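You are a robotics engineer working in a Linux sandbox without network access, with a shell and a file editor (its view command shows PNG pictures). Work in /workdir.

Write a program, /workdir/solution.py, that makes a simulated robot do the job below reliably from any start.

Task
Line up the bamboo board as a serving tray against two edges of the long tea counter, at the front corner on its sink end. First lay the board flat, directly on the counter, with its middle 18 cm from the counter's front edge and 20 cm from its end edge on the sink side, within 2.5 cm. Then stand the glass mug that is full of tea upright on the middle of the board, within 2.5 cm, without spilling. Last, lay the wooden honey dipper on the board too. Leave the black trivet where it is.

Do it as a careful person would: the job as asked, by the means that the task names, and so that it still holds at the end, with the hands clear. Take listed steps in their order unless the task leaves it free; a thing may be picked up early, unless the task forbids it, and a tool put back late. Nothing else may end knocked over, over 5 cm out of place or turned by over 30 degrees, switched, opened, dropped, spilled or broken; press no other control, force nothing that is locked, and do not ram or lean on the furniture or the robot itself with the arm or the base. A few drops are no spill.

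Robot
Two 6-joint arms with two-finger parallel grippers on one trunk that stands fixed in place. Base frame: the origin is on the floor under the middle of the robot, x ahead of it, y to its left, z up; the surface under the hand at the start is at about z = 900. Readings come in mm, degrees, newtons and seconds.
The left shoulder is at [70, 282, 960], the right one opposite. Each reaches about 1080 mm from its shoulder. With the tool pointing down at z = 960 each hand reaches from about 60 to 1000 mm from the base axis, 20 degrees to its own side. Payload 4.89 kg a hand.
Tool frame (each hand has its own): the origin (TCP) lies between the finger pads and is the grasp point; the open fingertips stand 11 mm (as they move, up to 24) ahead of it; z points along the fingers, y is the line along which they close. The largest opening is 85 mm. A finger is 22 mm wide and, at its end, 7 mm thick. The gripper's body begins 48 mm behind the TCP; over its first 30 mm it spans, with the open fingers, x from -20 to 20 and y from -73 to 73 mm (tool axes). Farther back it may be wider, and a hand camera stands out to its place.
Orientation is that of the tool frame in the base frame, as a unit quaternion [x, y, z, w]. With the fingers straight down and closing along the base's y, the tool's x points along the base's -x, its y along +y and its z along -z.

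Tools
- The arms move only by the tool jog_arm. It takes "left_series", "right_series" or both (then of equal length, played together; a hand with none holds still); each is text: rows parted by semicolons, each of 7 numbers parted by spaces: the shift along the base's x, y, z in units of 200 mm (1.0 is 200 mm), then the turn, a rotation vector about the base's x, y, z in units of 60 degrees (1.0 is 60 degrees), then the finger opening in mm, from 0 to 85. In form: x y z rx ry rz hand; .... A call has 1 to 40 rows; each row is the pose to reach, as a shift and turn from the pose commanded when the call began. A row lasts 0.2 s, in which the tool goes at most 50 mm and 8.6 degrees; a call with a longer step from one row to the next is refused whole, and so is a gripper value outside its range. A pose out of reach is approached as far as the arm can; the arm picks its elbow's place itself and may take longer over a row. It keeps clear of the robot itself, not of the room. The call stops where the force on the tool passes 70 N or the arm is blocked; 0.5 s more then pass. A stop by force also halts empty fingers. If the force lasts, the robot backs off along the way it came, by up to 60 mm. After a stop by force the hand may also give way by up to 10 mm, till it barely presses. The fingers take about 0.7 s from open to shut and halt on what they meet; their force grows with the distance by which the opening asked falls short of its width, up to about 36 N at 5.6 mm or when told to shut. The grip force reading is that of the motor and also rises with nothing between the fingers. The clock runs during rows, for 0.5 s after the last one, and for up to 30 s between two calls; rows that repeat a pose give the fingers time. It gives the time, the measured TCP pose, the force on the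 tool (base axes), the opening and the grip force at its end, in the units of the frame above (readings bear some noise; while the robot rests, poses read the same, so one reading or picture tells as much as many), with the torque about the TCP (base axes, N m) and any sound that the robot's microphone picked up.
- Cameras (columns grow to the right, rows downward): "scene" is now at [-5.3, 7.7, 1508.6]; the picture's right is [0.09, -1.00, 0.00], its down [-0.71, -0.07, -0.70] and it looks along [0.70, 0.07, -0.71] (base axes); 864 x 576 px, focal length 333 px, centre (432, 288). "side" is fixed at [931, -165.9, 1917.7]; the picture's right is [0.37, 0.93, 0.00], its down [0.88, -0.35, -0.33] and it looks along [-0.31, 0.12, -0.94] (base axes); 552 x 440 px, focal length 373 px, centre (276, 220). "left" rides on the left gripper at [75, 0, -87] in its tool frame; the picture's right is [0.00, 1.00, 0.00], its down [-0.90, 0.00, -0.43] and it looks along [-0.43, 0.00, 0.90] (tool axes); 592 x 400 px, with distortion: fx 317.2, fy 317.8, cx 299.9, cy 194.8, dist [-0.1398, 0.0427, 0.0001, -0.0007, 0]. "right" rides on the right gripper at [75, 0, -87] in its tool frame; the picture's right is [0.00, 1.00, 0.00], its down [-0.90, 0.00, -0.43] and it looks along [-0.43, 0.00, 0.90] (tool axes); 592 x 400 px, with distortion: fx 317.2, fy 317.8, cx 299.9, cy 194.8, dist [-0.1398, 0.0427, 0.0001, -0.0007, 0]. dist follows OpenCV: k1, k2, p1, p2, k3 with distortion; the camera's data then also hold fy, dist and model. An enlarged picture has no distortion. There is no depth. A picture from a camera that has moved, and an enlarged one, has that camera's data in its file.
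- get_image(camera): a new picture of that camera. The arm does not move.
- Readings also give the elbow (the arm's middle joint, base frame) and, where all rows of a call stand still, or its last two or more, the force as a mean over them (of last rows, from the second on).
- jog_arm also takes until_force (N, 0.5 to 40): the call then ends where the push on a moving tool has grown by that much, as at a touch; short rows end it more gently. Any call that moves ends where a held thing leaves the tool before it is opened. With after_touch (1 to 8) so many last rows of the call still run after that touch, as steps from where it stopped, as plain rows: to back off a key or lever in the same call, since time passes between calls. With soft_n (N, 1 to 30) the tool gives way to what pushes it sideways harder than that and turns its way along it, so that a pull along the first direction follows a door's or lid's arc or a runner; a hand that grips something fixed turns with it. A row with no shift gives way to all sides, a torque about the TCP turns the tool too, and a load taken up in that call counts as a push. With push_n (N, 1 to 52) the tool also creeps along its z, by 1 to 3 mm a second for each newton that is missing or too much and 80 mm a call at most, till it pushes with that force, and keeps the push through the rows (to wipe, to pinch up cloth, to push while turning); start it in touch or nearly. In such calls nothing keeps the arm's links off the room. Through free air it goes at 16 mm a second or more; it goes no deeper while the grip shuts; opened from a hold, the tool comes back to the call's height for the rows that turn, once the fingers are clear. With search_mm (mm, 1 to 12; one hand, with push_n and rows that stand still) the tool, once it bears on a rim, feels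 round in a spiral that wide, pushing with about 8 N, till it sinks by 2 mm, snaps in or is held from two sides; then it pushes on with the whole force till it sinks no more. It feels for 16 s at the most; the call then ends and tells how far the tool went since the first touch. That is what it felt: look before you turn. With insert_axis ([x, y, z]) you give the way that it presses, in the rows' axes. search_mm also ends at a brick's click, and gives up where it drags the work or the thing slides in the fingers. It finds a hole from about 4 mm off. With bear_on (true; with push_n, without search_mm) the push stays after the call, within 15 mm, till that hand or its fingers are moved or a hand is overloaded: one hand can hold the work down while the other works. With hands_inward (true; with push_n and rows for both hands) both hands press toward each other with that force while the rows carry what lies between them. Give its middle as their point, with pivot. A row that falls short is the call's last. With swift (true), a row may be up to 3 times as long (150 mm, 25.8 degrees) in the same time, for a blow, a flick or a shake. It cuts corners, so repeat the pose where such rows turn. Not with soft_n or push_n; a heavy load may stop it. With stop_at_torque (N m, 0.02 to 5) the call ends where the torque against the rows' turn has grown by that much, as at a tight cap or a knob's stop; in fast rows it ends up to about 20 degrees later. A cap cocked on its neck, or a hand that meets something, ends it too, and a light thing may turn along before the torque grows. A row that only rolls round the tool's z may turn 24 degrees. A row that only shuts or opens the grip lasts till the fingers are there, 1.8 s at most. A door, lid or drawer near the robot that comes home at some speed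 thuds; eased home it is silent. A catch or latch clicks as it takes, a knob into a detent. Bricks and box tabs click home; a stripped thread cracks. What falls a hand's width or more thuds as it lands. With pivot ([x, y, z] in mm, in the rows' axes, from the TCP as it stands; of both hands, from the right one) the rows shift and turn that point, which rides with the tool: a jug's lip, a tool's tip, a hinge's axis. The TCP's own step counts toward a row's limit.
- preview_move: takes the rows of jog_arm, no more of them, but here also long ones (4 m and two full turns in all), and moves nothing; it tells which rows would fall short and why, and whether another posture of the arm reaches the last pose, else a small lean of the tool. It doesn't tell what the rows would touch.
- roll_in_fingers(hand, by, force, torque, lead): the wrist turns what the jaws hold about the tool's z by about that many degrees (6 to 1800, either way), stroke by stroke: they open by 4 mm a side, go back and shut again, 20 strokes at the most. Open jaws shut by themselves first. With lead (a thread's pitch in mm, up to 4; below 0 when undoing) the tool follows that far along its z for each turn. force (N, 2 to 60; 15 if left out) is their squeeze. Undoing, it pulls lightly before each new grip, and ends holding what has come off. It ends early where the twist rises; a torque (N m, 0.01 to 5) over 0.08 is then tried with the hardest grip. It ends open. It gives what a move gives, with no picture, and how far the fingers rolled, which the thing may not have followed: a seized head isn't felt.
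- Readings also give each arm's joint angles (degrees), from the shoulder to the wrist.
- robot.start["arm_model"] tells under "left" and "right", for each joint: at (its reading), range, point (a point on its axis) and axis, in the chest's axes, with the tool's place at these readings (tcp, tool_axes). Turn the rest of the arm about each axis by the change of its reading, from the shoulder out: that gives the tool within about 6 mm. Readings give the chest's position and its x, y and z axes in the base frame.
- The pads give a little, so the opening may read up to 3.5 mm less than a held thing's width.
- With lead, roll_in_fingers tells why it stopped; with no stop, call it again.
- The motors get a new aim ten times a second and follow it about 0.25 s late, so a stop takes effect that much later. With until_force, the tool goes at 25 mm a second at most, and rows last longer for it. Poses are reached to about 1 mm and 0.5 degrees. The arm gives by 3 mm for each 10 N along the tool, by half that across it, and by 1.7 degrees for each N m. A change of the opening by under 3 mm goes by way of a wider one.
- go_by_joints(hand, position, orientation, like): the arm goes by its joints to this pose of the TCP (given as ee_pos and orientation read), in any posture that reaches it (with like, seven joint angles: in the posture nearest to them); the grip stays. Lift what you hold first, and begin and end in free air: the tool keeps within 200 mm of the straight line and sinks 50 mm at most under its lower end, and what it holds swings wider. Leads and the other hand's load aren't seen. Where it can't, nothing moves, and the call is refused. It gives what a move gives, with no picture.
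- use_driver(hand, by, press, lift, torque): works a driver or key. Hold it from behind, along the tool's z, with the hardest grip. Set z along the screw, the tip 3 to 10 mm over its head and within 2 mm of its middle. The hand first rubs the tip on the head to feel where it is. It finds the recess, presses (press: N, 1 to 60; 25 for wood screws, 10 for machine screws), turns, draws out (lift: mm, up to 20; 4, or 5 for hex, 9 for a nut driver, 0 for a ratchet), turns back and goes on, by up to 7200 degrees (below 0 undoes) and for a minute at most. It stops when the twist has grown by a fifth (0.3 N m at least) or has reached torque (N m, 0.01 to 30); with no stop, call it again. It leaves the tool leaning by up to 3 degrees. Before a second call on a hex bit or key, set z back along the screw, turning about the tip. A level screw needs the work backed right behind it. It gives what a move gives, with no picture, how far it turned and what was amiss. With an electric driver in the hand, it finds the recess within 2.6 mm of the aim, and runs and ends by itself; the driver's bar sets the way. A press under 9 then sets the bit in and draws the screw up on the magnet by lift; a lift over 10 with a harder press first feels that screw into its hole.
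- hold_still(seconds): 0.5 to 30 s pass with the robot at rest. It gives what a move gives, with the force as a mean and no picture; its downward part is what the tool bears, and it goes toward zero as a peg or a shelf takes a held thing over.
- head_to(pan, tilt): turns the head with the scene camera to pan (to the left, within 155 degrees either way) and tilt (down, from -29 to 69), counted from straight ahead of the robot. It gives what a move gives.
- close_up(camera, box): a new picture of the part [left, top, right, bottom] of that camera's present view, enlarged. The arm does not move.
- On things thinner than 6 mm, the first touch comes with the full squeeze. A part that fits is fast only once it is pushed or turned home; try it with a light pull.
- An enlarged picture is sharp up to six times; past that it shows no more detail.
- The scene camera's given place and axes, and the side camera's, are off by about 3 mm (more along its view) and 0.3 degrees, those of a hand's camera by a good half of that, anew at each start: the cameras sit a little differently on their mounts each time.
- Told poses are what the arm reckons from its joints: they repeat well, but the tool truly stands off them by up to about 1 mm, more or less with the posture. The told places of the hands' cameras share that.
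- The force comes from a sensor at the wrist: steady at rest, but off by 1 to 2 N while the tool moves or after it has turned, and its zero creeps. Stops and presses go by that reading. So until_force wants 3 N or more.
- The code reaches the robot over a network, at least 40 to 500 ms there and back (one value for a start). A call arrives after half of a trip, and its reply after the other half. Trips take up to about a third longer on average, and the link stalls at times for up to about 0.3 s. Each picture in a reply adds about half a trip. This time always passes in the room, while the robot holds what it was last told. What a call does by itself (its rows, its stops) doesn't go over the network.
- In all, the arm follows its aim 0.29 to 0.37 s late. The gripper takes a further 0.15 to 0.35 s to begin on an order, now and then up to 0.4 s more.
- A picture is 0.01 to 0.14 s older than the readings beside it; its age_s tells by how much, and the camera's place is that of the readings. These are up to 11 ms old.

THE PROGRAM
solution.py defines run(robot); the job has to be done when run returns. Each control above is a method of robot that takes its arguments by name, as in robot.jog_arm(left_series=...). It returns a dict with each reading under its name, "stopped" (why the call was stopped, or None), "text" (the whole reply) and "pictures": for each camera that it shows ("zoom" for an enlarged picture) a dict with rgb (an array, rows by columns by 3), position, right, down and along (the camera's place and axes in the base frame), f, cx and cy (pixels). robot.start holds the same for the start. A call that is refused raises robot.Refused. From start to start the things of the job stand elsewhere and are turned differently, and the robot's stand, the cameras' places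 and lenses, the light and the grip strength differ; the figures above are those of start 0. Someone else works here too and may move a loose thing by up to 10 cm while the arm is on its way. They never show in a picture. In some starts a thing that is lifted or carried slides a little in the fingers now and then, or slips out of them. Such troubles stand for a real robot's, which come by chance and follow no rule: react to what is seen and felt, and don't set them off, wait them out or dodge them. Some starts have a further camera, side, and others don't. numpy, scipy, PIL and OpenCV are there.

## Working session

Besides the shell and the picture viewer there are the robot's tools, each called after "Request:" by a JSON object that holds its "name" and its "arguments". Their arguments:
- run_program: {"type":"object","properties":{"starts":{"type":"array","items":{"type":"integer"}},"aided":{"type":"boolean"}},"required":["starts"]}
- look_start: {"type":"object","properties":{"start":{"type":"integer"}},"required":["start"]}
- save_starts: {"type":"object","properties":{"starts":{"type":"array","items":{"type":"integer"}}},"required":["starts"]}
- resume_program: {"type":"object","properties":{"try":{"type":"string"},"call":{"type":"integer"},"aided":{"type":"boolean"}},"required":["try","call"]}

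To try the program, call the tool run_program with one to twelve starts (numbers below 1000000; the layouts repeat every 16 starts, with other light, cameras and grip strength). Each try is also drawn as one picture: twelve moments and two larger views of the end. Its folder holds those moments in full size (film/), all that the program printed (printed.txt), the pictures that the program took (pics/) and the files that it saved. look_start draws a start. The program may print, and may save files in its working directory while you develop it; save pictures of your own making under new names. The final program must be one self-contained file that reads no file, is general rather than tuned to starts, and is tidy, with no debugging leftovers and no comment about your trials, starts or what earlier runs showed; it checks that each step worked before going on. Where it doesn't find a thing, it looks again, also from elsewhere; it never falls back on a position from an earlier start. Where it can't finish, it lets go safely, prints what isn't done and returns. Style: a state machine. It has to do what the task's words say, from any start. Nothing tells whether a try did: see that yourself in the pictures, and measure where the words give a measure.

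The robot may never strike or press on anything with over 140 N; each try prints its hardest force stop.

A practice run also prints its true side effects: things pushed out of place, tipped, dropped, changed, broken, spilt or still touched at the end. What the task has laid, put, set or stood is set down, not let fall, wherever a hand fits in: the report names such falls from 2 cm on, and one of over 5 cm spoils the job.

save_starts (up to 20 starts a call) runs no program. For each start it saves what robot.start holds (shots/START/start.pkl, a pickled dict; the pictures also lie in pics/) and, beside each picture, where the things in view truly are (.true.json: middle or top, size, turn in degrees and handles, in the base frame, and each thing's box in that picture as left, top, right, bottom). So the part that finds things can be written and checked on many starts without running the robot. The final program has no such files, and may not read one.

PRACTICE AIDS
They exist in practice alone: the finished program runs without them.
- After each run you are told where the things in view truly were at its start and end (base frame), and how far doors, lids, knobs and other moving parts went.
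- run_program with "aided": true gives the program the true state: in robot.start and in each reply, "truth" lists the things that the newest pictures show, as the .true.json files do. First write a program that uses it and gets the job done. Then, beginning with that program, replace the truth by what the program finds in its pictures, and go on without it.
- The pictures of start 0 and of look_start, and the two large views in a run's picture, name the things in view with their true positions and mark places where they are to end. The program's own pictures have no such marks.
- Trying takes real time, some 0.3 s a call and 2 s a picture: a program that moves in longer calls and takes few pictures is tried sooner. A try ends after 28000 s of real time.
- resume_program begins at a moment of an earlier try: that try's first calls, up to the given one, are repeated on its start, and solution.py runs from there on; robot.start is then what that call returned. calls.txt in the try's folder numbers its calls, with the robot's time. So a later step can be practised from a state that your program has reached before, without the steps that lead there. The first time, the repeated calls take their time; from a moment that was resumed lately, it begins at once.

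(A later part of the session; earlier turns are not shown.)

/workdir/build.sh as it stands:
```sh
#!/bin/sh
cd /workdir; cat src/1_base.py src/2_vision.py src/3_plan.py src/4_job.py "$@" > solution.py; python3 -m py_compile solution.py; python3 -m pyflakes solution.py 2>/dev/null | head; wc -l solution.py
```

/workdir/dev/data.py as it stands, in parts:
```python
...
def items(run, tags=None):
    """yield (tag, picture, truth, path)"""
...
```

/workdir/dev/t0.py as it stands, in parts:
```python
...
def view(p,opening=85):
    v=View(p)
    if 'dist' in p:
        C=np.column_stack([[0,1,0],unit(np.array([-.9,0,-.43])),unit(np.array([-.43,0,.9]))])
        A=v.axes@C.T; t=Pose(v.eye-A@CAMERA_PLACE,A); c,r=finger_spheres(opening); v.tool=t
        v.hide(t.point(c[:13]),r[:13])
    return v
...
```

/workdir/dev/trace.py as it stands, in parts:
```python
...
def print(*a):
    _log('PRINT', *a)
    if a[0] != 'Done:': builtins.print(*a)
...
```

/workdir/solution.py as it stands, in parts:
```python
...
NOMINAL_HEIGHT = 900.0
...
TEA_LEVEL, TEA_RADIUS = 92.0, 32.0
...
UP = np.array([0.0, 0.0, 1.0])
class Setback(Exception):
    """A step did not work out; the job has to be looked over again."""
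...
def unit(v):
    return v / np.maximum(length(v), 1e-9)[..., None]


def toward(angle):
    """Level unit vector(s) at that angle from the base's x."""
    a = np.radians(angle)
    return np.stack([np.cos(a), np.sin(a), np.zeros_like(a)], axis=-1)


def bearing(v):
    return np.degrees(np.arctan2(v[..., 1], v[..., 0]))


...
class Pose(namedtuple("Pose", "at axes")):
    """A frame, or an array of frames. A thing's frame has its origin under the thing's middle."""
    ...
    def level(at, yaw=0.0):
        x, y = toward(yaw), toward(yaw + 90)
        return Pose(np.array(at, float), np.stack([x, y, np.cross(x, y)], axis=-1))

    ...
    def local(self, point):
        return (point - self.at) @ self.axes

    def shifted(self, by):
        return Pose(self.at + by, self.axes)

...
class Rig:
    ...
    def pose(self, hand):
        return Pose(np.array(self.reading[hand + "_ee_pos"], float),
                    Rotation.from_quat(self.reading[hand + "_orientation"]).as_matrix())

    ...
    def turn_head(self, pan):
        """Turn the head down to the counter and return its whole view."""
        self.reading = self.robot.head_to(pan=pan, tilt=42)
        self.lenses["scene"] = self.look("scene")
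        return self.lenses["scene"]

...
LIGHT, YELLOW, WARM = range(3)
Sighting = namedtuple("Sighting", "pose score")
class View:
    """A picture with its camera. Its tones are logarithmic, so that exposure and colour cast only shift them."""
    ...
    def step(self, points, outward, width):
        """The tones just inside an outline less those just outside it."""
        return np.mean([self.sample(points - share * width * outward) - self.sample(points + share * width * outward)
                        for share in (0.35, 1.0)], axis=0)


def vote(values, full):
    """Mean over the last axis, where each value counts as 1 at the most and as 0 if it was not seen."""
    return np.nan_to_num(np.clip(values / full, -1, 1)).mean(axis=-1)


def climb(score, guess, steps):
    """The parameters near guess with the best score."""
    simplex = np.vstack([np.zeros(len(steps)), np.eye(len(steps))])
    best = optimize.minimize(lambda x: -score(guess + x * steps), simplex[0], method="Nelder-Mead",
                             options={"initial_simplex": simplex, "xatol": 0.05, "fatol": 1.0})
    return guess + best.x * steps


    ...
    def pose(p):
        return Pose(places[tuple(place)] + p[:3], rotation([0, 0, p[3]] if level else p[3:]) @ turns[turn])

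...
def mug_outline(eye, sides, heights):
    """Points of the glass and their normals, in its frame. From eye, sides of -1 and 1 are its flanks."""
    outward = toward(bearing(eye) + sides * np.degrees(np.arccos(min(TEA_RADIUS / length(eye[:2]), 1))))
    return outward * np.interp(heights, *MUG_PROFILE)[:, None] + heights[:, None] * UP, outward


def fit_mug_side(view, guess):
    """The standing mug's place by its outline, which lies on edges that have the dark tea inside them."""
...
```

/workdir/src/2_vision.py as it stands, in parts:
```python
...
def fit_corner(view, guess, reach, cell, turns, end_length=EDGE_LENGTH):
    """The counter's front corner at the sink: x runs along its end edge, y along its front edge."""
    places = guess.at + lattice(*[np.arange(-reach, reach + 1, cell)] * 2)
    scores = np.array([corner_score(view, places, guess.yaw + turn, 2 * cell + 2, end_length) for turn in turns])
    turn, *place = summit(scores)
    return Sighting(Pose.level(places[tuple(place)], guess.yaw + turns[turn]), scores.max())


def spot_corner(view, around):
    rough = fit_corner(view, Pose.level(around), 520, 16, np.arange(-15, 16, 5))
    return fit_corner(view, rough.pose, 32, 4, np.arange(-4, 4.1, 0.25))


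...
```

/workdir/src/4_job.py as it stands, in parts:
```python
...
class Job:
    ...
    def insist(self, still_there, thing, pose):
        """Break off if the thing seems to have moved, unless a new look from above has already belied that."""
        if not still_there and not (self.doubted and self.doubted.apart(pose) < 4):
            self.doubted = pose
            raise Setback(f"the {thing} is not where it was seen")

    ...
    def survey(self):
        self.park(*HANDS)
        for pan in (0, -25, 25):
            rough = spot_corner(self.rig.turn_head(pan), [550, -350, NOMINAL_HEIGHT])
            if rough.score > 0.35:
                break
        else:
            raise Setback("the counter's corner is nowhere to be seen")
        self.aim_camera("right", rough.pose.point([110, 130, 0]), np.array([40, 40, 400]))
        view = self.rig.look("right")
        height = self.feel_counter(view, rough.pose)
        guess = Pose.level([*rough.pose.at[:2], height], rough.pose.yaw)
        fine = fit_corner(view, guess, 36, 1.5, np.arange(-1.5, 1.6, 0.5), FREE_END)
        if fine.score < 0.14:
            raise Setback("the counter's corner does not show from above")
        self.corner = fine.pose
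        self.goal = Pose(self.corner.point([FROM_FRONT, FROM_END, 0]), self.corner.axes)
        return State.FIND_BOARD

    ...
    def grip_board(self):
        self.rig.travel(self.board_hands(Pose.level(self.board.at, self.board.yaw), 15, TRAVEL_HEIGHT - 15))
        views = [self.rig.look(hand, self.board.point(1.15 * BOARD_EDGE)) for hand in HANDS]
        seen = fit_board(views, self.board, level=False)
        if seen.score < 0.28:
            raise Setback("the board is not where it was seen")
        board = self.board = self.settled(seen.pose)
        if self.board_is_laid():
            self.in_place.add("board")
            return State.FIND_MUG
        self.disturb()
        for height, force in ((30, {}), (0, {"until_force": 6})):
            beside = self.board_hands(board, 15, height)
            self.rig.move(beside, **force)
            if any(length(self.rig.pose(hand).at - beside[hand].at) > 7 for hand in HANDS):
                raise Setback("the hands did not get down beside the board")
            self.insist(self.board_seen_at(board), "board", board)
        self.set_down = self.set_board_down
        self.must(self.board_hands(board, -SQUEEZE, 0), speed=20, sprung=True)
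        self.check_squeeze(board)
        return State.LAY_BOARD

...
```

View /workdir/pics/a.png

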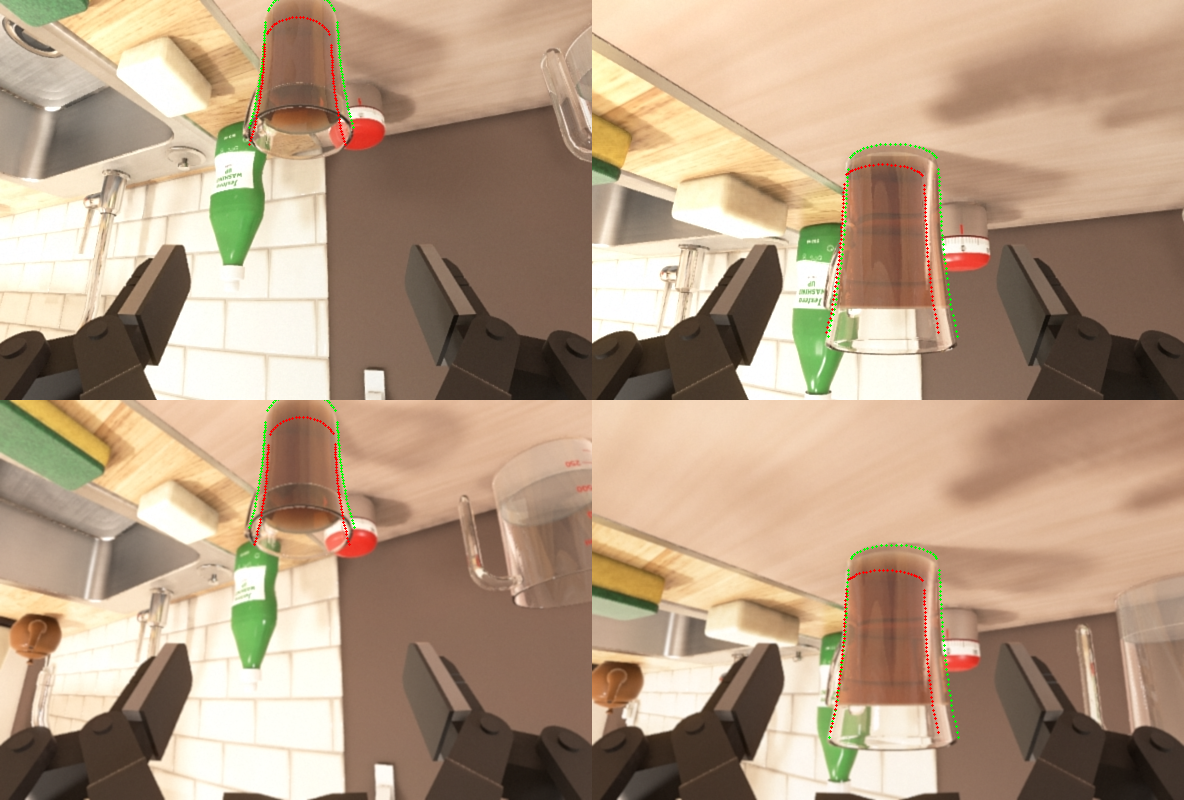

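```bash
cd /workdir && cat > dev/t21.py <<'E'
import sys,json,numpy as np,cv2,glob,pickle
sys.path.insert(0,'/workdir'); sys.path.insert(0,'/workdir/dev')
from solution import *
from data import items
from PIL import Image
D=[]
for r in sorted(glob.glob('runs/0*')):
    try: L=list(items(r,['grip_mug']))
    except Exception as e: print(r,e); continue
    for tag,p,T,png in L:
        m=T.get('glass mug')
        if not m or 'dist' not in p: continue
        al=np.array(p['along'])
        if abs(al[2]+0.336)>0.05: continue
        at=np.array(m['centre'],float)-12*toward(m['yaw']); at[2]-=61
        D.append((png,p,at,m['yaw']))
def load(p):
    d=json.load(open(p+'.json')); d['rgb']=np.array(Image.open(p+'.png').convert('RGB')); return d
TR={112:(936,-178,50),113:(847,-268,87),114:(905,-317,131),115:(856,-82,170),116:(848,-288,172),117:(926,-181,46),118:(854,-104,-94),119:(993,-257,-84),120:(897,-42,-126),121:(891,-320,56),122:(1064,-349,-73),123:(852,-154,0)}
for s,(x,y,w) in TR.items():
    k=0
    for j in sorted(glob.glob(f'runs/018_start{s}/pics/*.json')):
        p=json.load(open(j))
        if 'dist' in p and abs(p['along'][2]+0.336)<0.05 and k<2:
            k+=1; D.append((j,load(j[:-5]),np.array([x,y,900.])-12*toward(w),w))
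print(len(D), sum(d[1]['position'][2]<1060 for d in D))
pickle.dump(D,open('dev/side.pkl','wb'))
E
python3 dev/t21.py 2>&1 | tail
cat > dev/t22.py <<'E'
import sys,numpy as np,pickle
sys.path.insert(0,'/workdir')
from solution import *
from multiprocessing import Pool
np.set_printoptions(precision=1,suppress=True,linewidth=200)
D=pickle.load(open('dev/side.pkl','rb'))
V=[View(d[1]) for d in D]
def fit2(view,guess,wall,floor,widths,w):
    flank, foot = np.linspace(floor+3, TEA_LEVEL - 6, 30), np.linspace(-0.8, 0.8, 24)
    sides, heights = np.r_[np.sign(flank), -np.sign(flank), foot], np.r_[flank, flank, np.full(len(foot), floor)]
    def score(shift):
        at = guess.at + [*shift, 0]
        edge, outward = mug_outline(view.eye - at, sides, heights)
        edge=edge-wall*outward
        outward[-len(foot):] = unit(outward[-len(foot):] - UP)
        return vote(view.step(at + edge, outward, width)[:, LIGHT], w)
    best = np.zeros(2)
    for width in widths:
        best = climb(score, best, np.full(2, width))
    return Sighting(guess.shifted([*best, 0]), score(best))
def ev(cfg):
    out=[]
    for (n,p,at,y),v in zip(D,V):
        s=fit2(v,Pose.level(at),*cfg) if cfg else fit_mug_side(v,Pose.level(at))
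        h=Pose.level(at,bearing(np.array(p['along'])))
        out.append([*h.local(s.pose.at)[:2],s.score*10,p['position'][2]<1060])
    o=np.array(out); t=str(cfg)
    for low in (0,1):
        q=o[o[:,3]==low]; t+='\n   low%d ahead %s aside %s score %s'%(low,np.percentile(q[:,0],[0,5,50,95,100]),np.percentile(q[:,1],[0,5,50,95,100]),np.percentile(q[:,2],[0,5,50]))
    return t
if __name__=='__main__':
    C=[None]+[(wall,fl,ws,w) for wall in (2.5,) for fl in (10,14) for ws in ((16,8),(16,8,4)) for w in (-0.5,-1.0)]
    for t in Pool(4).map(ev,C): print(t)
E
python3 dev/t22.py 2>&1 | tail -40
```

```text
105 58
None
   low0 ahead [ 5.6 12.1 22.6 30.9 33.5] aside [-6.7 -4.9 -2.4  2.5  4. ] score [5.2 5.5 6.2]
   low1 ahead [-2.2  0.6 12.6 26.2 39.5] aside [-6.9 -6.5 -1.3  2.9  4.4] score [5.8 6.1 7.1]
(2.5, 10, (16, 8), -0.5)
   low0 ahead [-2.8  0.4 13.1 28.7 32.7] aside [-6.9 -4.4 -2.1  2.4  4.3] score [4.5 4.6 5.7]
   low1 ahead [-18.5 -14.9   3.3  15.2  36. ] aside [-11.4  -9.5  -1.2   3.1   5.2] score [4.4 5.  6.5]
(2.5, 10, (16, 8), -1.0)
   low0 ahead [-2.5  0.4 13.1 30.1 33. ] aside [-7.1 -3.9 -1.9  2.7  5.6] score [2.3 2.4 2.9]
   low1 ahead [-23.2 -14.4   6.3  21.8  36.4] aside [-11.6  -7.3  -0.9   4.3   6.8] score [2.2 2.5 3.3]
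(2.5, 10, (16, 8, 4), -0.5)
   low0 ahead [-6.2 -2.6  6.8 30.9 34. ] aside [-6.8 -5.1 -1.5  5.7  7. ] score [2.5 2.7 3.8]
   low1 ahead [-24.  -15.3   1.   19.3  32. ] aside [-12.3  -8.1  -1.1   3.8   6.9] score [2.9 3.5 5.1]
(2.5, 10, (16, 8, 4), -1.0)
   low0 ahead [-6.4 -2.3  7.1 31.1 33.8] aside [-6.8 -5.  -1.4  5.8  6.9] score [1.2 1.4 1.9]
   low1 ahead [-24.1 -15.5   2.7  21.4  31.6] aside [-9.2 -5.2 -1.1  3.8  7.2] score [1.5 1.9 2.6]
(2.5, 14, (16, 8), -0.5)
   low0 ahead [-9.1 -1.7 10.7 28.1 30.2] aside [-7.3 -4.2 -1.7  2.7  4.8] score [4.6 4.7 5.7]
   low1 ahead [-31.2 -19.6  -2.8   8.2  37.4] aside [-9.7 -9.3 -1.2  4.6  6.9] score [4.9 5.  6.5]
(2.5, 14, (16, 8), -1.0)
   low0 ahead [-16.1  -2.1  11.   28.1  31.1] aside [-5.2 -4.3 -1.4  3.3  5.5] score [2.3 2.4 2.8]
   low1 ahead [-31.3 -17.9  -2.1  22.5  37.4] aside [-12.4  -7.8  -1.4   4.9   6.9] score [2.3 2.4 3.3]
(2.5, 14, (16, 8, 4), -0.5)
   low0 ahead [-10.9  -3.3   3.2  27.7  30.6] aside [-6.5 -4.8 -1.3  4.9  6. ] score [2.3 2.7 4. ]
   low1 ahead [-27.5 -22.1  -5.   15.5  29.2] aside [-10.1  -7.9  -1.1   3.7   6.3] score [3.6 4.  5.1]
(2.5, 14, (16, 8, 4), -1.0)
   low0 ahead [-6.9 -3.4  5.2 28.7 38. ] aside [-6.5 -4.7 -1.1  5.5  7.9] score [1.2 1.4 2. ]
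   low1 ahead [-27.3 -17.6  -3.5  18.1  35. ] aside [-10.1  -8.   -1.5   4.    6.4] score [1.7 1.8 2.5]
```

```bash
cd /workdir && cat > dev/t23.py <<'E'
import glob,re,numpy as np,pickle,os
n=0
for r in sorted(glob.glob('runs/0*')):
    pk=sorted(glob.glob(r+'/[0-9]*.pkl'))
    if not pk: continue
    prev={}; any_=False
    for f in pk:
        try: T=pickle.load(open(f,'rb'))[1]
        except Exception: continue
        if not isinstance(T,dict): continue
        tag=os.path.basename(f)[4:-4]
        for k,t in T.items():
            if not isinstance(t,dict) or 'centre' not in t or k in('dried flower','spice jar','lid','ginger slice'): continue
            any_=True
            c=np.array(t['centre'])
            if k in prev and np.linalg.norm(c[:2]-prev[k][0][:2])>12 and abs(c[2]-prev[k][0][2])<3:
                print(r,k,prev[k],c,tag)
            prev[k]=(c,tag)
    n+=any_
print(n)
E
python3 dev/t23.py 2>&1 | cut -c1-170 | tail -40
```

```text
runs/009_start22 honey dipper (array([768.,  95., 943.]), 'diplift') [ 509. -128.  943.] dipcarry
runs/009_start23 bamboo board (array([611., 300., 945.]), 'lifted') [ 631. -150.  946.] carried
runs/009_start23 honey dipper (array([890., 185., 943.]), 'diplift') [560. -79. 943.] dipcarry
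runs/009_start24 bamboo board (array([611., 250., 945.]), 'lifted') [ 631. -200.  946.] carried
runs/009_start24 honey dipper (array([755.,  24., 943.]), 'diplift') [ 560. -128.  944.] dipcarry
runs/009_start25 bamboo board (array([611., 249., 945.]), 'lifted') [ 630. -201.  945.] carried
runs/009_start25 honey dipper (array([912.,   4., 944.]), 'diplift') [ 558. -129.  943.] dipcarry
runs/009_start26 bamboo board (array([661., 250., 945.]), 'lifted') [ 681. -200.  946.] carried
runs/009_start26 honey dipper (array([894.,   6., 943.]), 'diplift') [ 610. -128.  943.] dipcarry
runs/009_start27 bamboo board (array([611., 250., 945.]), 'lifted') [ 631. -200.  946.] carried
runs/009_start27 honey dipper (array([875.,  87., 943.]), 'diplift') [ 559. -128.  943.] dipcarry
runs/009_start28 bamboo board (array([611., 250., 945.]), 'lifted') [ 631. -200.  946.] carried
runs/009_start28 honey dipper (array([974., 228., 944.]), 'diplift') [ 560. -127.  945.] dipcarry
runs/009_start29 bamboo board (array([611., 249., 945.]), 'lifted') [ 631. -200.  946.] carried
runs/009_start29 honey dipper (array([ 921., -216.,  944.]), 'diplift') [ 560. -128.  944.] dipcarry
runs/009_start30 bamboo board (array([611., 200., 946.]), 'lifted') [ 631. -250.  946.] carried
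runs/009_start30 honey dipper (array([813., -46., 943.]), 'diplift') [ 560. -178.  943.] dipcarry
runs/009_start31 bamboo board (array([661., 250., 945.]), 'lifted') [ 681. -200.  945.] carried
runs/012_start17 bamboo board (array([ 539., -204.,  907.]), 'grip_board') [ 584. -204.  907.] find_board
runs/012_start2002 glass mug (array([ 905., -317.,  961.]), 'grip_mug') [ 861. -302.  961.] find_board
runs/013_start17 honey dipper (array([801., 117., 908.]), 'grip_dipper') [773.  59. 909.] find_board
runs/013_start2002 honey dipper (array([675.,  38., 908.]), 'grip_dipper') [686. -14. 909.] find_board
runs/013_start21 honey dipper (array([875.,  99., 908.]), 'grip_dipper') [818.   7. 909.] find_board
runs/013_start48 honey dipper (array([959.,  87., 908.]), 'grip_dipper') [578. -72. 909.] find_board
runs/013_start51 honey dipper (array([902., 189., 908.]), 'grip_dipper') [754. -36. 909.] find_board
runs/013_start54 honey dipper (array([769.,  95., 908.]), 'grip_dipper') [755. -75. 909.] find_board
runs/013_start55 honey dipper (array([560., -55., 921.]), 'grip_dipper') [ 534. -130.  923.] find_board
runs/013_start60 honey dipper (array([974., 227., 908.]), 'grip_dipper') [799. -56. 909.] find_board
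runs/014_start64 honey dipper (array([959.,  87., 908.]), 'grip_dipper') [957. 126. 908.] find_board
runs/014_start64 bamboo board (array([ 639., -197.,  907.]), 'grip_dipper') [ 633. -184.  907.] find_board
runs/014_start64 glass mug (array([ 643., -184.,  976.]), 'grip_dipper') [ 636. -162.  976.] find_board
runs/014_start66 honey dipper (array([675.,  38., 908.]), 'grip_board') [677.  17. 909.] find_board
runs/014_start70 honey dipper (array([769.,  95., 908.]), 'grip_dipper') [756. 105. 908.] find_board
runs/014_start74 glass mug (array([1064., -349.,  961.]), 'find_board') [1200.  788.  961.] find_board
runs/014_start74 glass mug (array([1200.,  788.,  961.]), 'find_board') [1064. -349.  961.] find_board
runs/014_start77 glass mug (array([ 885., -316.,  961.]), 'grip_mug') [ 854. -303.  961.] find_board
runs/016_start82 honey dipper (array([675.,  38., 908.]), 'grip_board') [860. 165. 908.] find_board
runs/016_start88 bamboo board (array([610., 250., 925.]), 'grip_board') [608.  74. 924.] find_board
runs/017_start82 honey dipper (array([675.,  38., 908.]), 'grip_board') [701.  63. 908.] find_board
57
```

```bash
cd /workdir && head -42 runs/012_start17/log.txt | cut -c1-180; python3 dev/t23.py 2>&1 | grep -v "lifted\|diplift" | cut -c1-170 | head -20
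```

```text
SURVEY call 0 t 0.0
   fit_corner [ 414. -406.  900.] y0.0 t0.0 s0.84
   fit_corner [ 406. -402.  900.] y-0.5 t0.0 s0.65
   spot_corner [ 406. -402.  900.] y-0.5 t0.0 s0.65
      m 7 r [ 541.8 -267.6  936. ] op 85.3 f [1.  0.1 0.4] 
      m 8 r [ 542.4 -267.5  910.4] op 85.3 f [-0.1 -1.   1.3] STOP stopped in row 17 (right hand): the force on the tool changed by as mu
   fit_corner [ 401.5 -402.   899.4] y-0.5 t0.0 s0.24
FIND_BOARD call 9 t 20.6
   spot_board [582.3 256.4 917.4] y-0.5 t0.0 s0.81
   fit_board [592.3 244.8 918.9] y0.0 t6.3 s0.36
GRIP_BOARD call 13 t 26.9
   fit_board [603.9 249.8 917.7] y0.2 t0.3 s0.28
      m 17 l [603.1 385.7 960.2] op 85.3 f [-0.3 -5.5 -3. ] r [604.4 113.6 959.4] op 85.3 f [ 0.  -0.4 -3.6] 
   fit_board [566.2 251.4 922.2] y0.1 t0.0 s0.69
PRINT GRIP_BOARD: the board is not where it was seen
RECOVER call 18 t 35.1
FIND_BOARD call 19 t 38.0
   fit_board [599.7 246.1 916.5] y0.2 t2.1 s0.36
GRIP_BOARD call 22 t 46.5
   fit_board [609.2 249.4 917.2] y-0.1 t0.2 s0.28
      m 26 l [608.9 385.2 960. ] op 85.3 f [-0.6 -5.5 -3.9] r [608.9 112.6 959.4] op 85.3 f [ 0.9 -0.4 -2.8] 
   fit_board [566.3 251.5 922.1] y-0.1 t0.0 s0.71
PRINT GRIP_BOARD: the board is not where it was seen
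RECOVER call 27 t 55.1
FIND_BOARD call 28 t 58.0
   fit_board [603.6 244.8 918. ] y0.1 t6.3 s0.35
GRIP_BOARD call 31 t 66.5
   fit_board [605.5 249.6 917.8] y0.2 t0.2 s0.27
      m 35 l [604.8 385.  959.3] op 85.3 f [-0.3 -5.3 -4.3] r [605.5 113.  959.1] op 85.3 f [ 0.5  0.  -3.2] 
   fit_board [565.4 251.1 923. ] y-0.4 t0.0 s0.70
      m 37 l [604.8 385.1 930.1] op 85.3 f [-0.3  0.2  0.3] r [605.3 113.  929.3] op 85.3 f [-0.5 -0.6 -0.1] 
   fit_board [566.4 251.6 921.8] y-0.1 t0.0 s0.65
      m 39 l [604.8 370.3 930.1] op 85.3 f [-0.5 22.3 -0.4] r [606.9 128.3 929.3] op 85.3 f [ -1.5 -23.6   1.7] 
LAY_BOARD call 39 t 80.4
      m 40 l [605.6 369.7 950.8] op 85.3 f [ 0.4 21.5 -3.7] r [607.9 128.  948.7] op 85.3 f [ -0.4 -22.5  -3.1] 
      T 40 bamboo board [561.0, 249.0, 945.0] -90.0 0
      m 41 l [585.1 -83.5 948.8] op 85.3 f [-1.6 23.  -2.4] r [ 582.4 -324.9  949.8] op 85.3 f [  0.8 -22.1  -3.7] 
      T 41 bamboo board [539.0, -203.0, 944.0] -91.0 1
      m 42 l [585.4 -84.  912.3] op 85.3 f [-1.6 22.5  2.4] r [ 582.8 -325.9  912.1] op 85.3 f [ -0.7 -23.1   2.8] 
      T 42 bamboo board [539.0, -204.0, 907.0] -91.0 0
      m 43 l [584.9 -68.8 914.5] op 85.3 f [ 0.3 -0.6 -0.7] r [ 582.3 -340.9  913.9] op 85.3 f [ 1.  -0.9  0.3] 
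FIND_BOARD call 44 t 97.2
runs/005_start16 glass mug (array([ 936., -177.,  998.]), 'muglift') [ 638. -190.  998.] mugcarry
runs/005_start17 honey dipper (array([510., -18., 944.]), 'dipcarry') [ 510. -128.  944.] dipcarry
runs/005_start18 glass mug (array([ 905., -317.,  998.]), 'muglift') [ 571. -193.  999.] mugcarry
runs/005_start18 honey dipper (array([511., -18., 943.]), 'dipcarry') [ 510. -128.  943.] dipcarry
runs/005_start19 honey dipper (array([510., -17., 944.]), 'dipcarry') [ 510. -127.  944.] dipcarry
runs/012_start17 bamboo board (array([ 539., -204.,  907.]), 'grip_board') [ 584. -204.  907.] find_board
runs/012_start2002 glass mug (array([ 905., -317.,  961.]), 'grip_mug') [ 861. -302.  961.] find_board
runs/013_start17 honey dipper (array([801., 117., 908.]), 'grip_dipper') [773.  59. 909.] find_board
runs/013_start2002 honey dipper (array([675.,  38., 908.]), 'grip_dipper') [686. -14. 909.] find_board
runs/013_start21 honey dipper (array([875.,  99., 908.]), 'grip_dipper') [818.   7. 909.] find_board
runs/013_start48 honey dipper (array([959.,  87., 908.]), 'grip_dipper') [578. -72. 909.] find_board
runs/013_start51 honey dipper (array([902., 189., 908.]), 'grip_dipper') [754. -36. 909.] find_board
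runs/013_start54 honey dipper (array([769.,  95., 908.]), 'grip_dipper') [755. -75. 909.] find_board
runs/013_start55 honey dipper (array([560., -55., 921.]), 'grip_dipper') [ 534. -130.  923.] find_board
runs/013_start60 honey dipper (array([974., 227., 908.]), 'grip_dipper') [799. -56. 909.] find_board
runs/014_start64 honey dipper (array([959.,  87., 908.]), 'grip_dipper') [957. 126. 908.] find_board
runs/014_start64 bamboo board (array([ 639., -197.,  907.]), 'grip_dipper') [ 633. -184.  907.] find_board
runs/014_start64 glass mug (array([ 643., -184.,  976.]), 'grip_dipper') [ 636. -162.  976.] find_board
runs/014_start66 honey dipper (array([675.,  38., 908.]), 'grip_board') [677.  17. 909.] find_board
runs/014_start70 honey dipper (array([769.,  95., 908.]), 'grip_dipper') [756. 105. 908.] find_board
```

```bash
cd /workdir && python3 - <<'E'
p='src/4_job.py'; s=open(p).read()
s=s.replace('raise Setback(f"the {thing} is not where it was seen")','raise Setback(f"the {thing} may have moved")')
s=s.replace('raise Setback("the board is not where it was seen")','raise Setback("the board does not show under the hands")')
s=s.replace('spot_corner(self.rig.turn_head(pan), [550, -350, NOMINAL_HEIGHT])','spot_corner(self.rig.turn_head(pan))')
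open(p,'w').write(s)
p='src/2_vision.py'; s=open(p).read()
old='''def spot_corner(view, around):
    rough = fit_corner(view, Pose.level(around), 520, 16, np.arange(-15, 16, 5))
'''
new='''def spot_corner(view):
    """Search the whole square metre that the right arm can reach, then refine."""
    rough = fit_corner(view, Pose.level([550, -350, NOMINAL_HEIGHT]), 520, 16, np.arange(-15, 16, 5))
'''
assert old in s
open(p,'w').write(s.replace(old,new))
E
./build.sh; awk 'length>120' solution.py; md5sum solution.py; cp solution.py dev/clean_v2.py
```

```text
1343 solution.py
74198abbba56f3c0cb285ca201b20405  solution.py
```

Request:
{"name": "run_program", "arguments": {"starts": [124,125,126,127,70001,181234,292467,403700,514933,626166,737399,848632]}}

```text
start 124: the program ran to its end; ended at 235 s after 84 calls; force stops 0; side effects: none; picture: runs/019_start124/film.png
truly, at the start (base frame, mm): bamboo board middle [610.0, 250.0, 925.0], turned -90.0 degrees; tea counter top [830.0, 550.0, 900.0], turned -90.0 degrees; glass mug middle [866.0, -137.0, 961.0], turned 84.0 degrees; bamboo board top [610.0, 250.0, 933.0], turned -93.0 degrees; honey dipper middle [974.0, 227.0, 908.0], turned 40.0 degrees; tea cupboard drawer middle [692.0, -75.0, 779.0], slid to 0.0 (shut 0.0, open 475.0)
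truly, at the end (base frame, mm): bamboo board middle [633.0, -200.0, 907.0], turned -90.0 degrees; tea counter top [830.0, 550.0, 900.0], turned -90.0 degrees; glass mug middle [633.0, -194.0, 976.0], turned 110.0 degrees; bamboo board top [633.0, -200.0, 915.0], turned -93.0 degrees; honey dipper middle [740.0, -178.0, 923.0], turned -90.0 degrees; tea strainer middle [550.0, 750.0, 924.0], turned -90.0 degrees
truly, parts that move: tea cupboard drawer slides from 0 (shut) to 475 (open) mm: 0 at the start, 0 to 0 on the way, 0 at the end; top drawer unit drawer slides from 0 (shut) to 475 (open) mm: 0 at the start, 0 to 0 on the way, 0 at the end; second drawer unit drawer slides from 0 (shut) to 475 (open) mm: 0 at the start, 0 to 0 on the way, 0 at the end; dial turns from 0 (shut) to 355 (open) degrees: 0 at the start, 0 to 0 on the way, 0 at the end
Done: laying the bamboo board at the counter's corner
Done: standing the mug of tea on the middle of the board
Done: laying the honey dipper on the board

start 125: the program ran to its end; ended at 244 s after 103 calls; force stops 0; side effects: none; picture: runs/019_start125/film.png
truly, at the start (base frame, mm): bamboo board middle [610.0, 250.0, 925.0], turned -90.0 degrees; tea counter top [830.0, 550.0, 900.0], turned -90.0 degrees; glass mug middle [885.0, -316.0, 961.0], turned 170.0 degrees; bamboo board top [610.0, 250.0, 933.0], turned -93.0 degrees; honey dipper middle [921.0, -216.0, 908.0], turned 27.0 degrees
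truly, at the end (base frame, mm): bamboo board middle [632.0, -199.0, 907.0], turned -90.0 degrees; tea counter top [830.0, 550.0, 900.0], turned -90.0 degrees; glass mug middle [628.0, -205.0, 976.0], turned -127.0 degrees; bamboo board top [632.0, -199.0, 915.0], turned -93.0 degrees; honey dipper middle [737.0, -221.0, 923.0], turned 90.0 degrees; tea strainer middle [550.0, 750.0, 924.0], turned -90.0 degrees
truly, parts that move: tea cupboard drawer slides from 0 (shut) to 475 (open) mm: 0 at the start, 0 to 0 on the way, 0 at the end; top drawer unit drawer slides from 0 (shut) to 475 (open) mm: 0 at the start, 0 to 0 on the way, 0 at the end; second drawer unit drawer slides from 0 (shut) to 475 (open) mm: 0 at the start, 0 to 0 on the way, 0 at the end; dial turns from 0 (shut) to 355 (open) degrees: 0 at the start, 0 to 0 on the way, 0 at the end; tap spout turns from 0 (shut) to 60 (open) degrees: 0 at the start, 0 to 0 on the way, 0 at the end
STAND_MUG: the mug sank in the fingers
Done: laying the bamboo board at the counter's corner
Done: standing the mug of tea on the middle of the board
Done: laying the honey dipper on the board

start 126: the program ran to its end; ended at 230 s after 83 calls; force stops 0; side effects: none; picture: runs/019_start126/film.png
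truly, at the start (base frame, mm): bamboo board middle [610.0, 200.0, 925.0], turned -90.0 degrees; tea counter top [830.0, 500.0, 900.0], turned -90.0 degrees; glass mug middle [910.0, -273.0, 961.0], turned 154.0 degrees; bamboo board top [610.0, 200.0, 933.0], turned -93.0 degrees; honey dipper middle [813.0, -46.0, 908.0], turned -157.0 degrees
truly, at the end (base frame, mm): bamboo board middle [633.0, -249.0, 907.0], turned -90.0 degrees; tea counter top [830.0, 500.0, 900.0], turned -90.0 degrees; glass mug middle [629.0, -250.0, 976.0], turned -140.0 degrees; bamboo board top [633.0, -249.0, 915.0], turned -93.0 degrees; honey dipper middle [740.0, -217.0, 923.0], turned -105.0 degrees; tea strainer middle [550.0, 700.0, 924.0], turned -90.0 degrees
truly, parts that move: tea cupboard drawer slides from 0 (shut) to 475 (open) mm: 0 at the start, 0 to 0 on the way, 0 at the end; top drawer unit drawer slides from 0 (shut) to 475 (open) mm: 0 at the start, 0 to 0 on the way, 0 at the end; second drawer unit drawer slides from 0 (shut) to 475 (open) mm: 0 at the start, 0 to 0 on the way, 0 at the end; dial turns from 0 (shut) to 355 (open) degrees: 0 at the start, 0 to 0 on the way, 0 at the end
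Done: laying the bamboo board at the counter's corner
Done: standing the mug of tea on the middle of the board
Done: laying the honey dipper on the board

start 127: the program ran to its end; ended at 219 s after 84 calls; force stops 0; side effects: none; picture: runs/019_start127/film.png
truly, at the start (base frame, mm): bamboo board middle [660.0, 250.0, 925.0], turned -90.0 degrees; tea counter top [880.0, 550.0, 900.0], turned -90.0 degrees; glass mug middle [916.0, -136.0, 961.0], turned -23.0 degrees; bamboo board top [660.0, 250.0, 933.0], turned -93.0 degrees; honey dipper middle [882.0, 161.0, 908.0], turned -51.0 degrees
truly, at the end (base frame, mm): bamboo board middle [687.0, -200.0, 907.0], turned -90.0 degrees; tea counter top [880.0, 550.0, 900.0], turned -90.0 degrees; glass mug middle [697.0, -198.0, 976.0], turned 27.0 degrees; bamboo board top [687.0, -200.0, 915.0], turned -93.0 degrees; honey dipper middle [596.0, -182.0, 923.0], turned -75.0 degrees; tea strainer middle [600.0, 750.0, 924.0], turned -90.0 degrees
truly, parts that move: tea cupboard drawer slides from 0 (shut) to 475 (open) mm: 0 at the start, 0 to 0 on the way, 0 at the end; top drawer unit drawer slides from 0 (shut) to 475 (open) mm: 0 at the start, 0 to 0 on the way, 0 at the end; second drawer unit drawer slides from 0 (shut) to 475 (open) mm: 0 at the start, 0 to 0 on the way, 0 at the end; dial turns from 0 (shut) to 355 (open) degrees: 0 at the start, 0 to 0 on the way, 0 at the end
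Done: laying the bamboo board at the counter's corner
Done: standing the mug of tea on the middle of the board
Done: laying the honey dipper on the board

start 70001: the program ran to its end; ended at 209 s after 84 calls; force stops 0; side effects: none; picture: runs/019_start70001/film.png
truly, at the start (base frame, mm): bamboo board middle [560.0, 250.0, 925.0], turned -90.0 degrees; tea counter top [780.0, 550.0, 900.0], turned -90.0 degrees; glass mug middle [847.0, -268.0, 961.0], turned 87.0 degrees; bamboo board top [560.0, 250.0, 933.0], turned -93.0 degrees; honey dipper middle [801.0, 117.0, 908.0], turned 3.0 degrees; gold jar lid middle [835.0, 205.0, 992.0], turned -102.0 degrees; honey jar middle [835.0, 205.0, 948.0], turned -102.0 degrees
truly, at the end (base frame, mm): bamboo board middle [582.0, -200.0, 907.0], turned -90.0 degrees; tea counter top [780.0, 550.0, 900.0], turned -90.0 degrees; glass mug middle [580.0, -195.0, 976.0], turned 110.0 degrees; bamboo board top [582.0, -200.0, 915.0], turned -93.0 degrees; honey dipper middle [687.0, -181.0, 923.0], turned -90.0 degrees; tea strainer middle [500.0, 750.0, 924.0], turned -90.0 degrees
truly, parts that move: tea cupboard drawer slides from 0 (shut) to 475 (open) mm: 0 at the start, 0 to 0 on the way, 0 at the end; top drawer unit drawer slides from 0 (shut) to 475 (open) mm: 0 at the start, 0 to 0 on the way, 0 at the end; second drawer unit drawer slides from 0 (shut) to 475 (open) mm: 0 at the start, 0 to 0 on the way, 0 at the end; dial turns from 0 (shut) to 355 (open) degrees: 0 at the start, 0 to 0 on the way, 0 at the end; tap spout turns from 0 (shut) to 60 (open) degrees: 0 at the start, 0 to 0 on the way, 0 at the end
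Done: laying the bamboo board at the counter's corner
Done: standing the mug of tea on the middle of the board
Done: laying the honey dipper on the board

start 181234: the program ran to its end; ended at 230 s after 89 calls; force stops 0; side effects: none; picture: runs/019_start181234/film.png
truly, at the start (base frame, mm): bamboo board middle [560.0, 250.0, 925.0], turned -90.0 degrees; tea counter top [780.0, 550.0, 900.0], turned -90.0 degrees; glass mug middle [905.0, -317.0, 961.0], turned 131.0 degrees; bamboo board top [560.0, 250.0, 933.0], turned -93.0 degrees; honey dipper middle [675.0, 38.0, 908.0], turned -2.0 degrees; gold jar lid middle [841.0, 205.0, 992.0], turned -102.0 degrees; honey jar middle [841.0, 205.0, 948.0], turned -102.0 degrees
truly, at the end (base frame, mm): bamboo board middle [582.0, -195.0, 907.0], turned -90.0 degrees; tea counter top [780.0, 550.0, 900.0], turned -90.0 degrees; glass mug middle [578.0, -196.0, 976.0], turned -136.0 degrees; bamboo board top [582.0, -195.0, 915.0], turned -93.0 degrees; honey dipper middle [680.0, -170.0, 923.0], turned -103.0 degrees; tea strainer middle [500.0, 750.0, 924.0], turned -90.0 degrees
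truly, parts that move: tea cupboard drawer slides from 0 (shut) to 475 (open) mm: 0 at the start, 0 to 0 on the way, 0 at the end; top drawer unit drawer slides from 0 (shut) to 475 (open) mm: 0 at the start, 0 to 0 on the way, 0 at the end; second drawer unit drawer slides from 0 (shut) to 475 (open) mm: 0 at the start, 0 to 0 on the way, 0 at the end; dial turns from 0 (shut) to 355 (open) degrees: 0 at the start, 0 to 0 on the way, 0 at the end; tap spout turns from 0 (shut) to 60 (open) degrees: 0 at the start, 0 to 0 on the way, 0 at the end
Done: laying the bamboo board at the counter's corner
Done: standing the mug of tea on the middle of the board
Done: laying the honey dipper on the board

start 292467: the program ran to its end; ended at 209 s after 84 calls; force stops 0; side effects: none; picture: runs/019_start292467/film.png
truly, at the start (base frame, mm): bamboo board middle [560.0, 250.0, 925.0], turned -90.0 degrees; tea counter top [780.0, 550.0, 900.0], turned -90.0 degrees; glass mug middle [856.0, -82.0, 961.0], turned 170.0 degrees; bamboo board top [560.0, 250.0, 933.0], turned -93.0 degrees; honey dipper middle [902.0, 189.0, 908.0], turned -84.0 degrees; tea cupboard drawer middle [642.0, -75.0, 779.0], slid to 0.0 (shut 0.0, open 475.0); gold jar lid middle [870.0, 366.0, 992.0], turned -102.0 degrees
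truly, at the end (base frame, mm): bamboo board middle [582.0, -196.0, 907.0], turned -90.0 degrees; tea counter top [780.0, 550.0, 900.0], turned -90.0 degrees; glass mug middle [577.0, -195.0, 976.0], turned -136.0 degrees; bamboo board top [582.0, -196.0, 915.0], turned -93.0 degrees; honey dipper middle [678.0, -167.0, 923.0], turned -105.0 degrees; tea strainer middle [500.0, 750.0, 924.0], turned -90.0 degrees
truly, parts that move: tea cupboard drawer slides from 0 (shut) to 475 (open) mm: 0 at the start, 0 to 0 on the way, 0 at the end; top drawer unit drawer slides from 0 (shut) to 475 (open) mm: 0 at the start, 0 to 0 on the way, 0 at the end; second drawer unit drawer slides from 0 (shut) to 475 (open) mm: 0 at the start, 0 to 0 on the way, 0 at the end; dial turns from 0 (shut) to 355 (open) degrees: 0 at the start, 0 to 0 on the way, 0 at the end
Done: laying the bamboo board at the counter's corner
Done: standing the mug of tea on the middle of the board
Done: laying the honey dipper on the board

start 403700: the program ran to its end; ended at 215 s after 86 calls; force stops 0; side effects: none; picture: runs/019_start403700/film.png
truly, at the start (base frame, mm): bamboo board middle [560.0, 200.0, 925.0], turned -90.0 degrees; tea counter top [780.0, 500.0, 900.0], turned -90.0 degrees; glass mug middle [848.0, -288.0, 961.0], turned 172.0 degrees; bamboo board top [560.0, 200.0, 933.0], turned -93.0 degrees; honey dipper middle [816.0, -125.0, 908.0], turned -31.0 degrees
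truly, at the end (base frame, mm): bamboo board middle [584.0, -251.0, 907.0], turned -90.0 degrees; tea counter top [780.0, 500.0, 900.0], turned -90.0 degrees; glass mug middle [581.0, -254.0, 976.0], turned -141.0 degrees; bamboo board top [584.0, -251.0, 915.0], turned -93.0 degrees; honey dipper middle [691.0, -230.0, 923.0], turned -90.0 degrees; tea strainer middle [500.0, 700.0, 924.0], turned -90.0 degrees
truly, parts that move: tea cupboard drawer slides from 0 (shut) to 475 (open) mm: 0 at the start, 0 to 0 on the way, 0 at the end; top drawer unit drawer slides from 0 (shut) to 475 (open) mm: 0 at the start, 0 to 0 on the way, 0 at the end; second drawer unit drawer slides from 0 (shut) to 475 (open) mm: 0 at the start, 0 to 0 on the way, 0 at the end; dial turns from 0 (shut) to 355 (open) degrees: 0 at the start, 0 to 0 on the way, 0 at the end
Done: laying the bamboo board at the counter's corner
Done: standing the mug of tea on the middle of the board
Done: laying the honey dipper on the board

start 514933: the program ran to its end; ended at 223 s after 84 calls; force stops 0; side effects: none; picture: runs/019_start514933/film.png
truly, at the start (base frame, mm): bamboo board middle [610.0, 300.0, 925.0], turned -90.0 degrees; tea counter top [830.0, 600.0, 900.0], turned -90.0 degrees; glass mug middle [926.0, -181.0, 961.0], turned 46.0 degrees; bamboo board top [610.0, 300.0, 933.0], turned -93.0 degrees; honey dipper middle [875.0, 99.0, 908.0], turned -154.0 degrees
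truly, at the end (base frame, mm): bamboo board middle [637.0, -145.0, 907.0], turned -90.0 degrees; tea counter top [830.0, 600.0, 900.0], turned -90.0 degrees; glass mug middle [641.0, -137.0, 976.0], turned 91.0 degrees; bamboo board top [637.0, -145.0, 915.0], turned -93.0 degrees; honey dipper middle [747.0, -110.0, 923.0], turned -105.0 degrees; tea strainer middle [550.0, 800.0, 924.0], turned -90.0 degrees; trivet middle [610.0, 300.0, 909.0], turned -90.0 degrees
truly, parts that move: tea cupboard drawer slides from 0 (shut) to 475 (open) mm: 0 at the start, 0 to 0 on the way, 0 at the end; top drawer unit drawer slides from 0 (shut) to 475 (open) mm: 0 at the start, 0 to 0 on the way, 0 at the end; second drawer unit drawer slides from 0 (shut) to 475 (open) mm: 0 at the start, 0 to 0 on the way, 0 at the end; dial turns from 0 (shut) to 355 (open) degrees: 0 at the start, 0 to 0 on the way, 0 at the end
Done: laying the bamboo board at the counter's corner
Done: standing the mug of tea on the middle of the board
Done: laying the honey dipper on the board

start 626166: the program ran to its end; ended at 200 s after 84 calls; force stops 0; side effects: none; picture: runs/019_start626166/film.png
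truly, at the start (base frame, mm): bamboo board middle [560.0, 250.0, 925.0], turned -90.0 degrees; tea counter top [780.0, 550.0, 900.0], turned -90.0 degrees; glass mug middle [854.0, -104.0, 961.0], turned -94.0 degrees; bamboo board top [560.0, 250.0, 933.0], turned -93.0 degrees; honey dipper middle [769.0, 95.0, 908.0], turned 81.0 degrees; gold jar lid middle [870.0, 250.0, 992.0], turned -102.0 degrees; honey jar middle [870.0, 250.0, 948.0], turned -102.0 degrees; tea cupboard drawer middle [642.0, -75.0, 779.0], slid to 0.0 (shut 0.0, open 475.0)
truly, at the end (base frame, mm): bamboo board middle [585.0, -196.0, 907.0], turned -90.0 degrees; tea counter top [780.0, 550.0, 900.0], turned -90.0 degrees; glass mug middle [586.0, -198.0, 976.0], turned -102.0 degrees; bamboo board top [585.0, -196.0, 915.0], turned -93.0 degrees; honey dipper middle [692.0, -213.0, 923.0], turned 91.0 degrees; tea strainer middle [500.0, 750.0, 924.0], turned -90.0 degrees
truly, parts that move: tea cupboard drawer slides from 0 (shut) to 475 (open) mm: 0 at the start, 0 to 0 on the way, 0 at the end; top drawer unit drawer slides from 0 (shut) to 475 (open) mm: 0 at the start, 0 to 0 on the way, 0 at the end; second drawer unit drawer slides from 0 (shut) to 475 (open) mm: 0 at the start, 0 to 0 on the way, 0 at the end; dial turns from 0 (shut) to 355 (open) degrees: 0 at the start, 0 to 0 on the way, 0 at the end
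Done: laying the bamboo board at the counter's corner
Done: standing the mug of tea on the middle of the board
Done: laying the honey dipper on the board

start 737399: the program ran to its end; ended at 219 s after 86 calls; force stops 0; side effects: none; picture: runs/019_start737399/film.png
truly, at the start (base frame, mm): bamboo board middle [610.0, 300.0, 925.0], turned -90.0 degrees; tea counter top [830.0, 600.0, 900.0], turned -90.0 degrees; glass mug middle [993.0, -257.0, 961.0], turned -84.0 degrees; bamboo board top [610.0, 300.0, 933.0], turned -93.0 degrees; honey dipper middle [890.0, 186.0, 908.0], turned -83.0 degrees
truly, at the end (base frame, mm): bamboo board middle [630.0, -153.0, 907.0], turned -90.0 degrees; tea counter top [830.0, 600.0, 900.0], turned -90.0 degrees; glass mug middle [640.0, -149.0, 976.0], turned 16.0 degrees; bamboo board top [630.0, -153.0, 915.0], turned -93.0 degrees; honey dipper middle [522.0, -121.0, 923.0], turned -77.0 degrees; tea strainer middle [550.0, 800.0, 924.0], turned -90.0 degrees; trivet middle [610.0, 300.0, 909.0], turned -90.0 degrees
truly, parts that move: tea cupboard drawer slides from 0 (shut) to 475 (open) mm: 0 at the start, 0 to 0 on the way, 0 at the end; top drawer unit drawer slides from 0 (shut) to 475 (open) mm: 0 at the start, 0 to 0 on the way, 0 at the end; second drawer unit drawer slides from 0 (shut) to 475 (open) mm: 0 at the start, 0 to 0 on the way, 0 at the end; dial turns from 0 (shut) to 355 (open) degrees: 0 at the start, 0 to 0 on the way, 0 at the end; tap spout turns from 0 (shut) to 60 (open) degrees: 0 at the start, 0 to 0 on the way, 0 at the end
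Done: laying the bamboo board at the counter's corner
Done: standing the mug of tea on the middle of the board
Done: laying the honey dipper on the board

start 848632: the program ran to its end; ended at 200 s after 83 calls; force stops 0; side effects: none; picture: runs/019_start848632/film.png
truly, at the start (base frame, mm): bamboo board middle [610.0, 250.0, 925.0], turned -90.0 degrees; tea counter top [830.0, 550.0, 900.0], turned -90.0 degrees; glass mug middle [897.0, -42.0, 961.0], turned -126.0 degrees; bamboo board top [610.0, 250.0, 933.0], turned -93.0 degrees; honey dipper middle [755.0, 24.0, 908.0], turned -178.0 degrees
truly, at the end (base frame, mm): bamboo board middle [633.0, -201.0, 907.0], turned -90.0 degrees; tea counter top [830.0, 550.0, 900.0], turned -90.0 degrees; glass mug middle [632.0, -207.0, 976.0], turned -100.0 degrees; bamboo board top [633.0, -201.0, 915.0], turned -93.0 degrees; honey dipper middle [727.0, -227.0, 923.0], turned 105.0 degrees; tea strainer middle [550.0, 750.0, 924.0], turned -90.0 degrees
truly, parts that move: tea cupboard drawer slides from 0 (shut) to 475 (open) mm: 0 at the start, 0 to 0 on the way, 0 at the end; top drawer unit drawer slides from 0 (shut) to 475 (open) mm: 0 at the start, 0 to 0 on the way, 0 at the end; second drawer unit drawer slides from 0 (shut) to 475 (open) mm: 0 at the start, 0 to 0 on the way, 0 at the end; dial turns from 0 (shut) to 355 (open) degrees: 0 at the start, 0 to 0 on the way, 0 at the end
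Done: laying the bamboo board at the counter's corner
Done: standing the mug of tea on the middle of the board
Done: laying the honey dipper on the board
```

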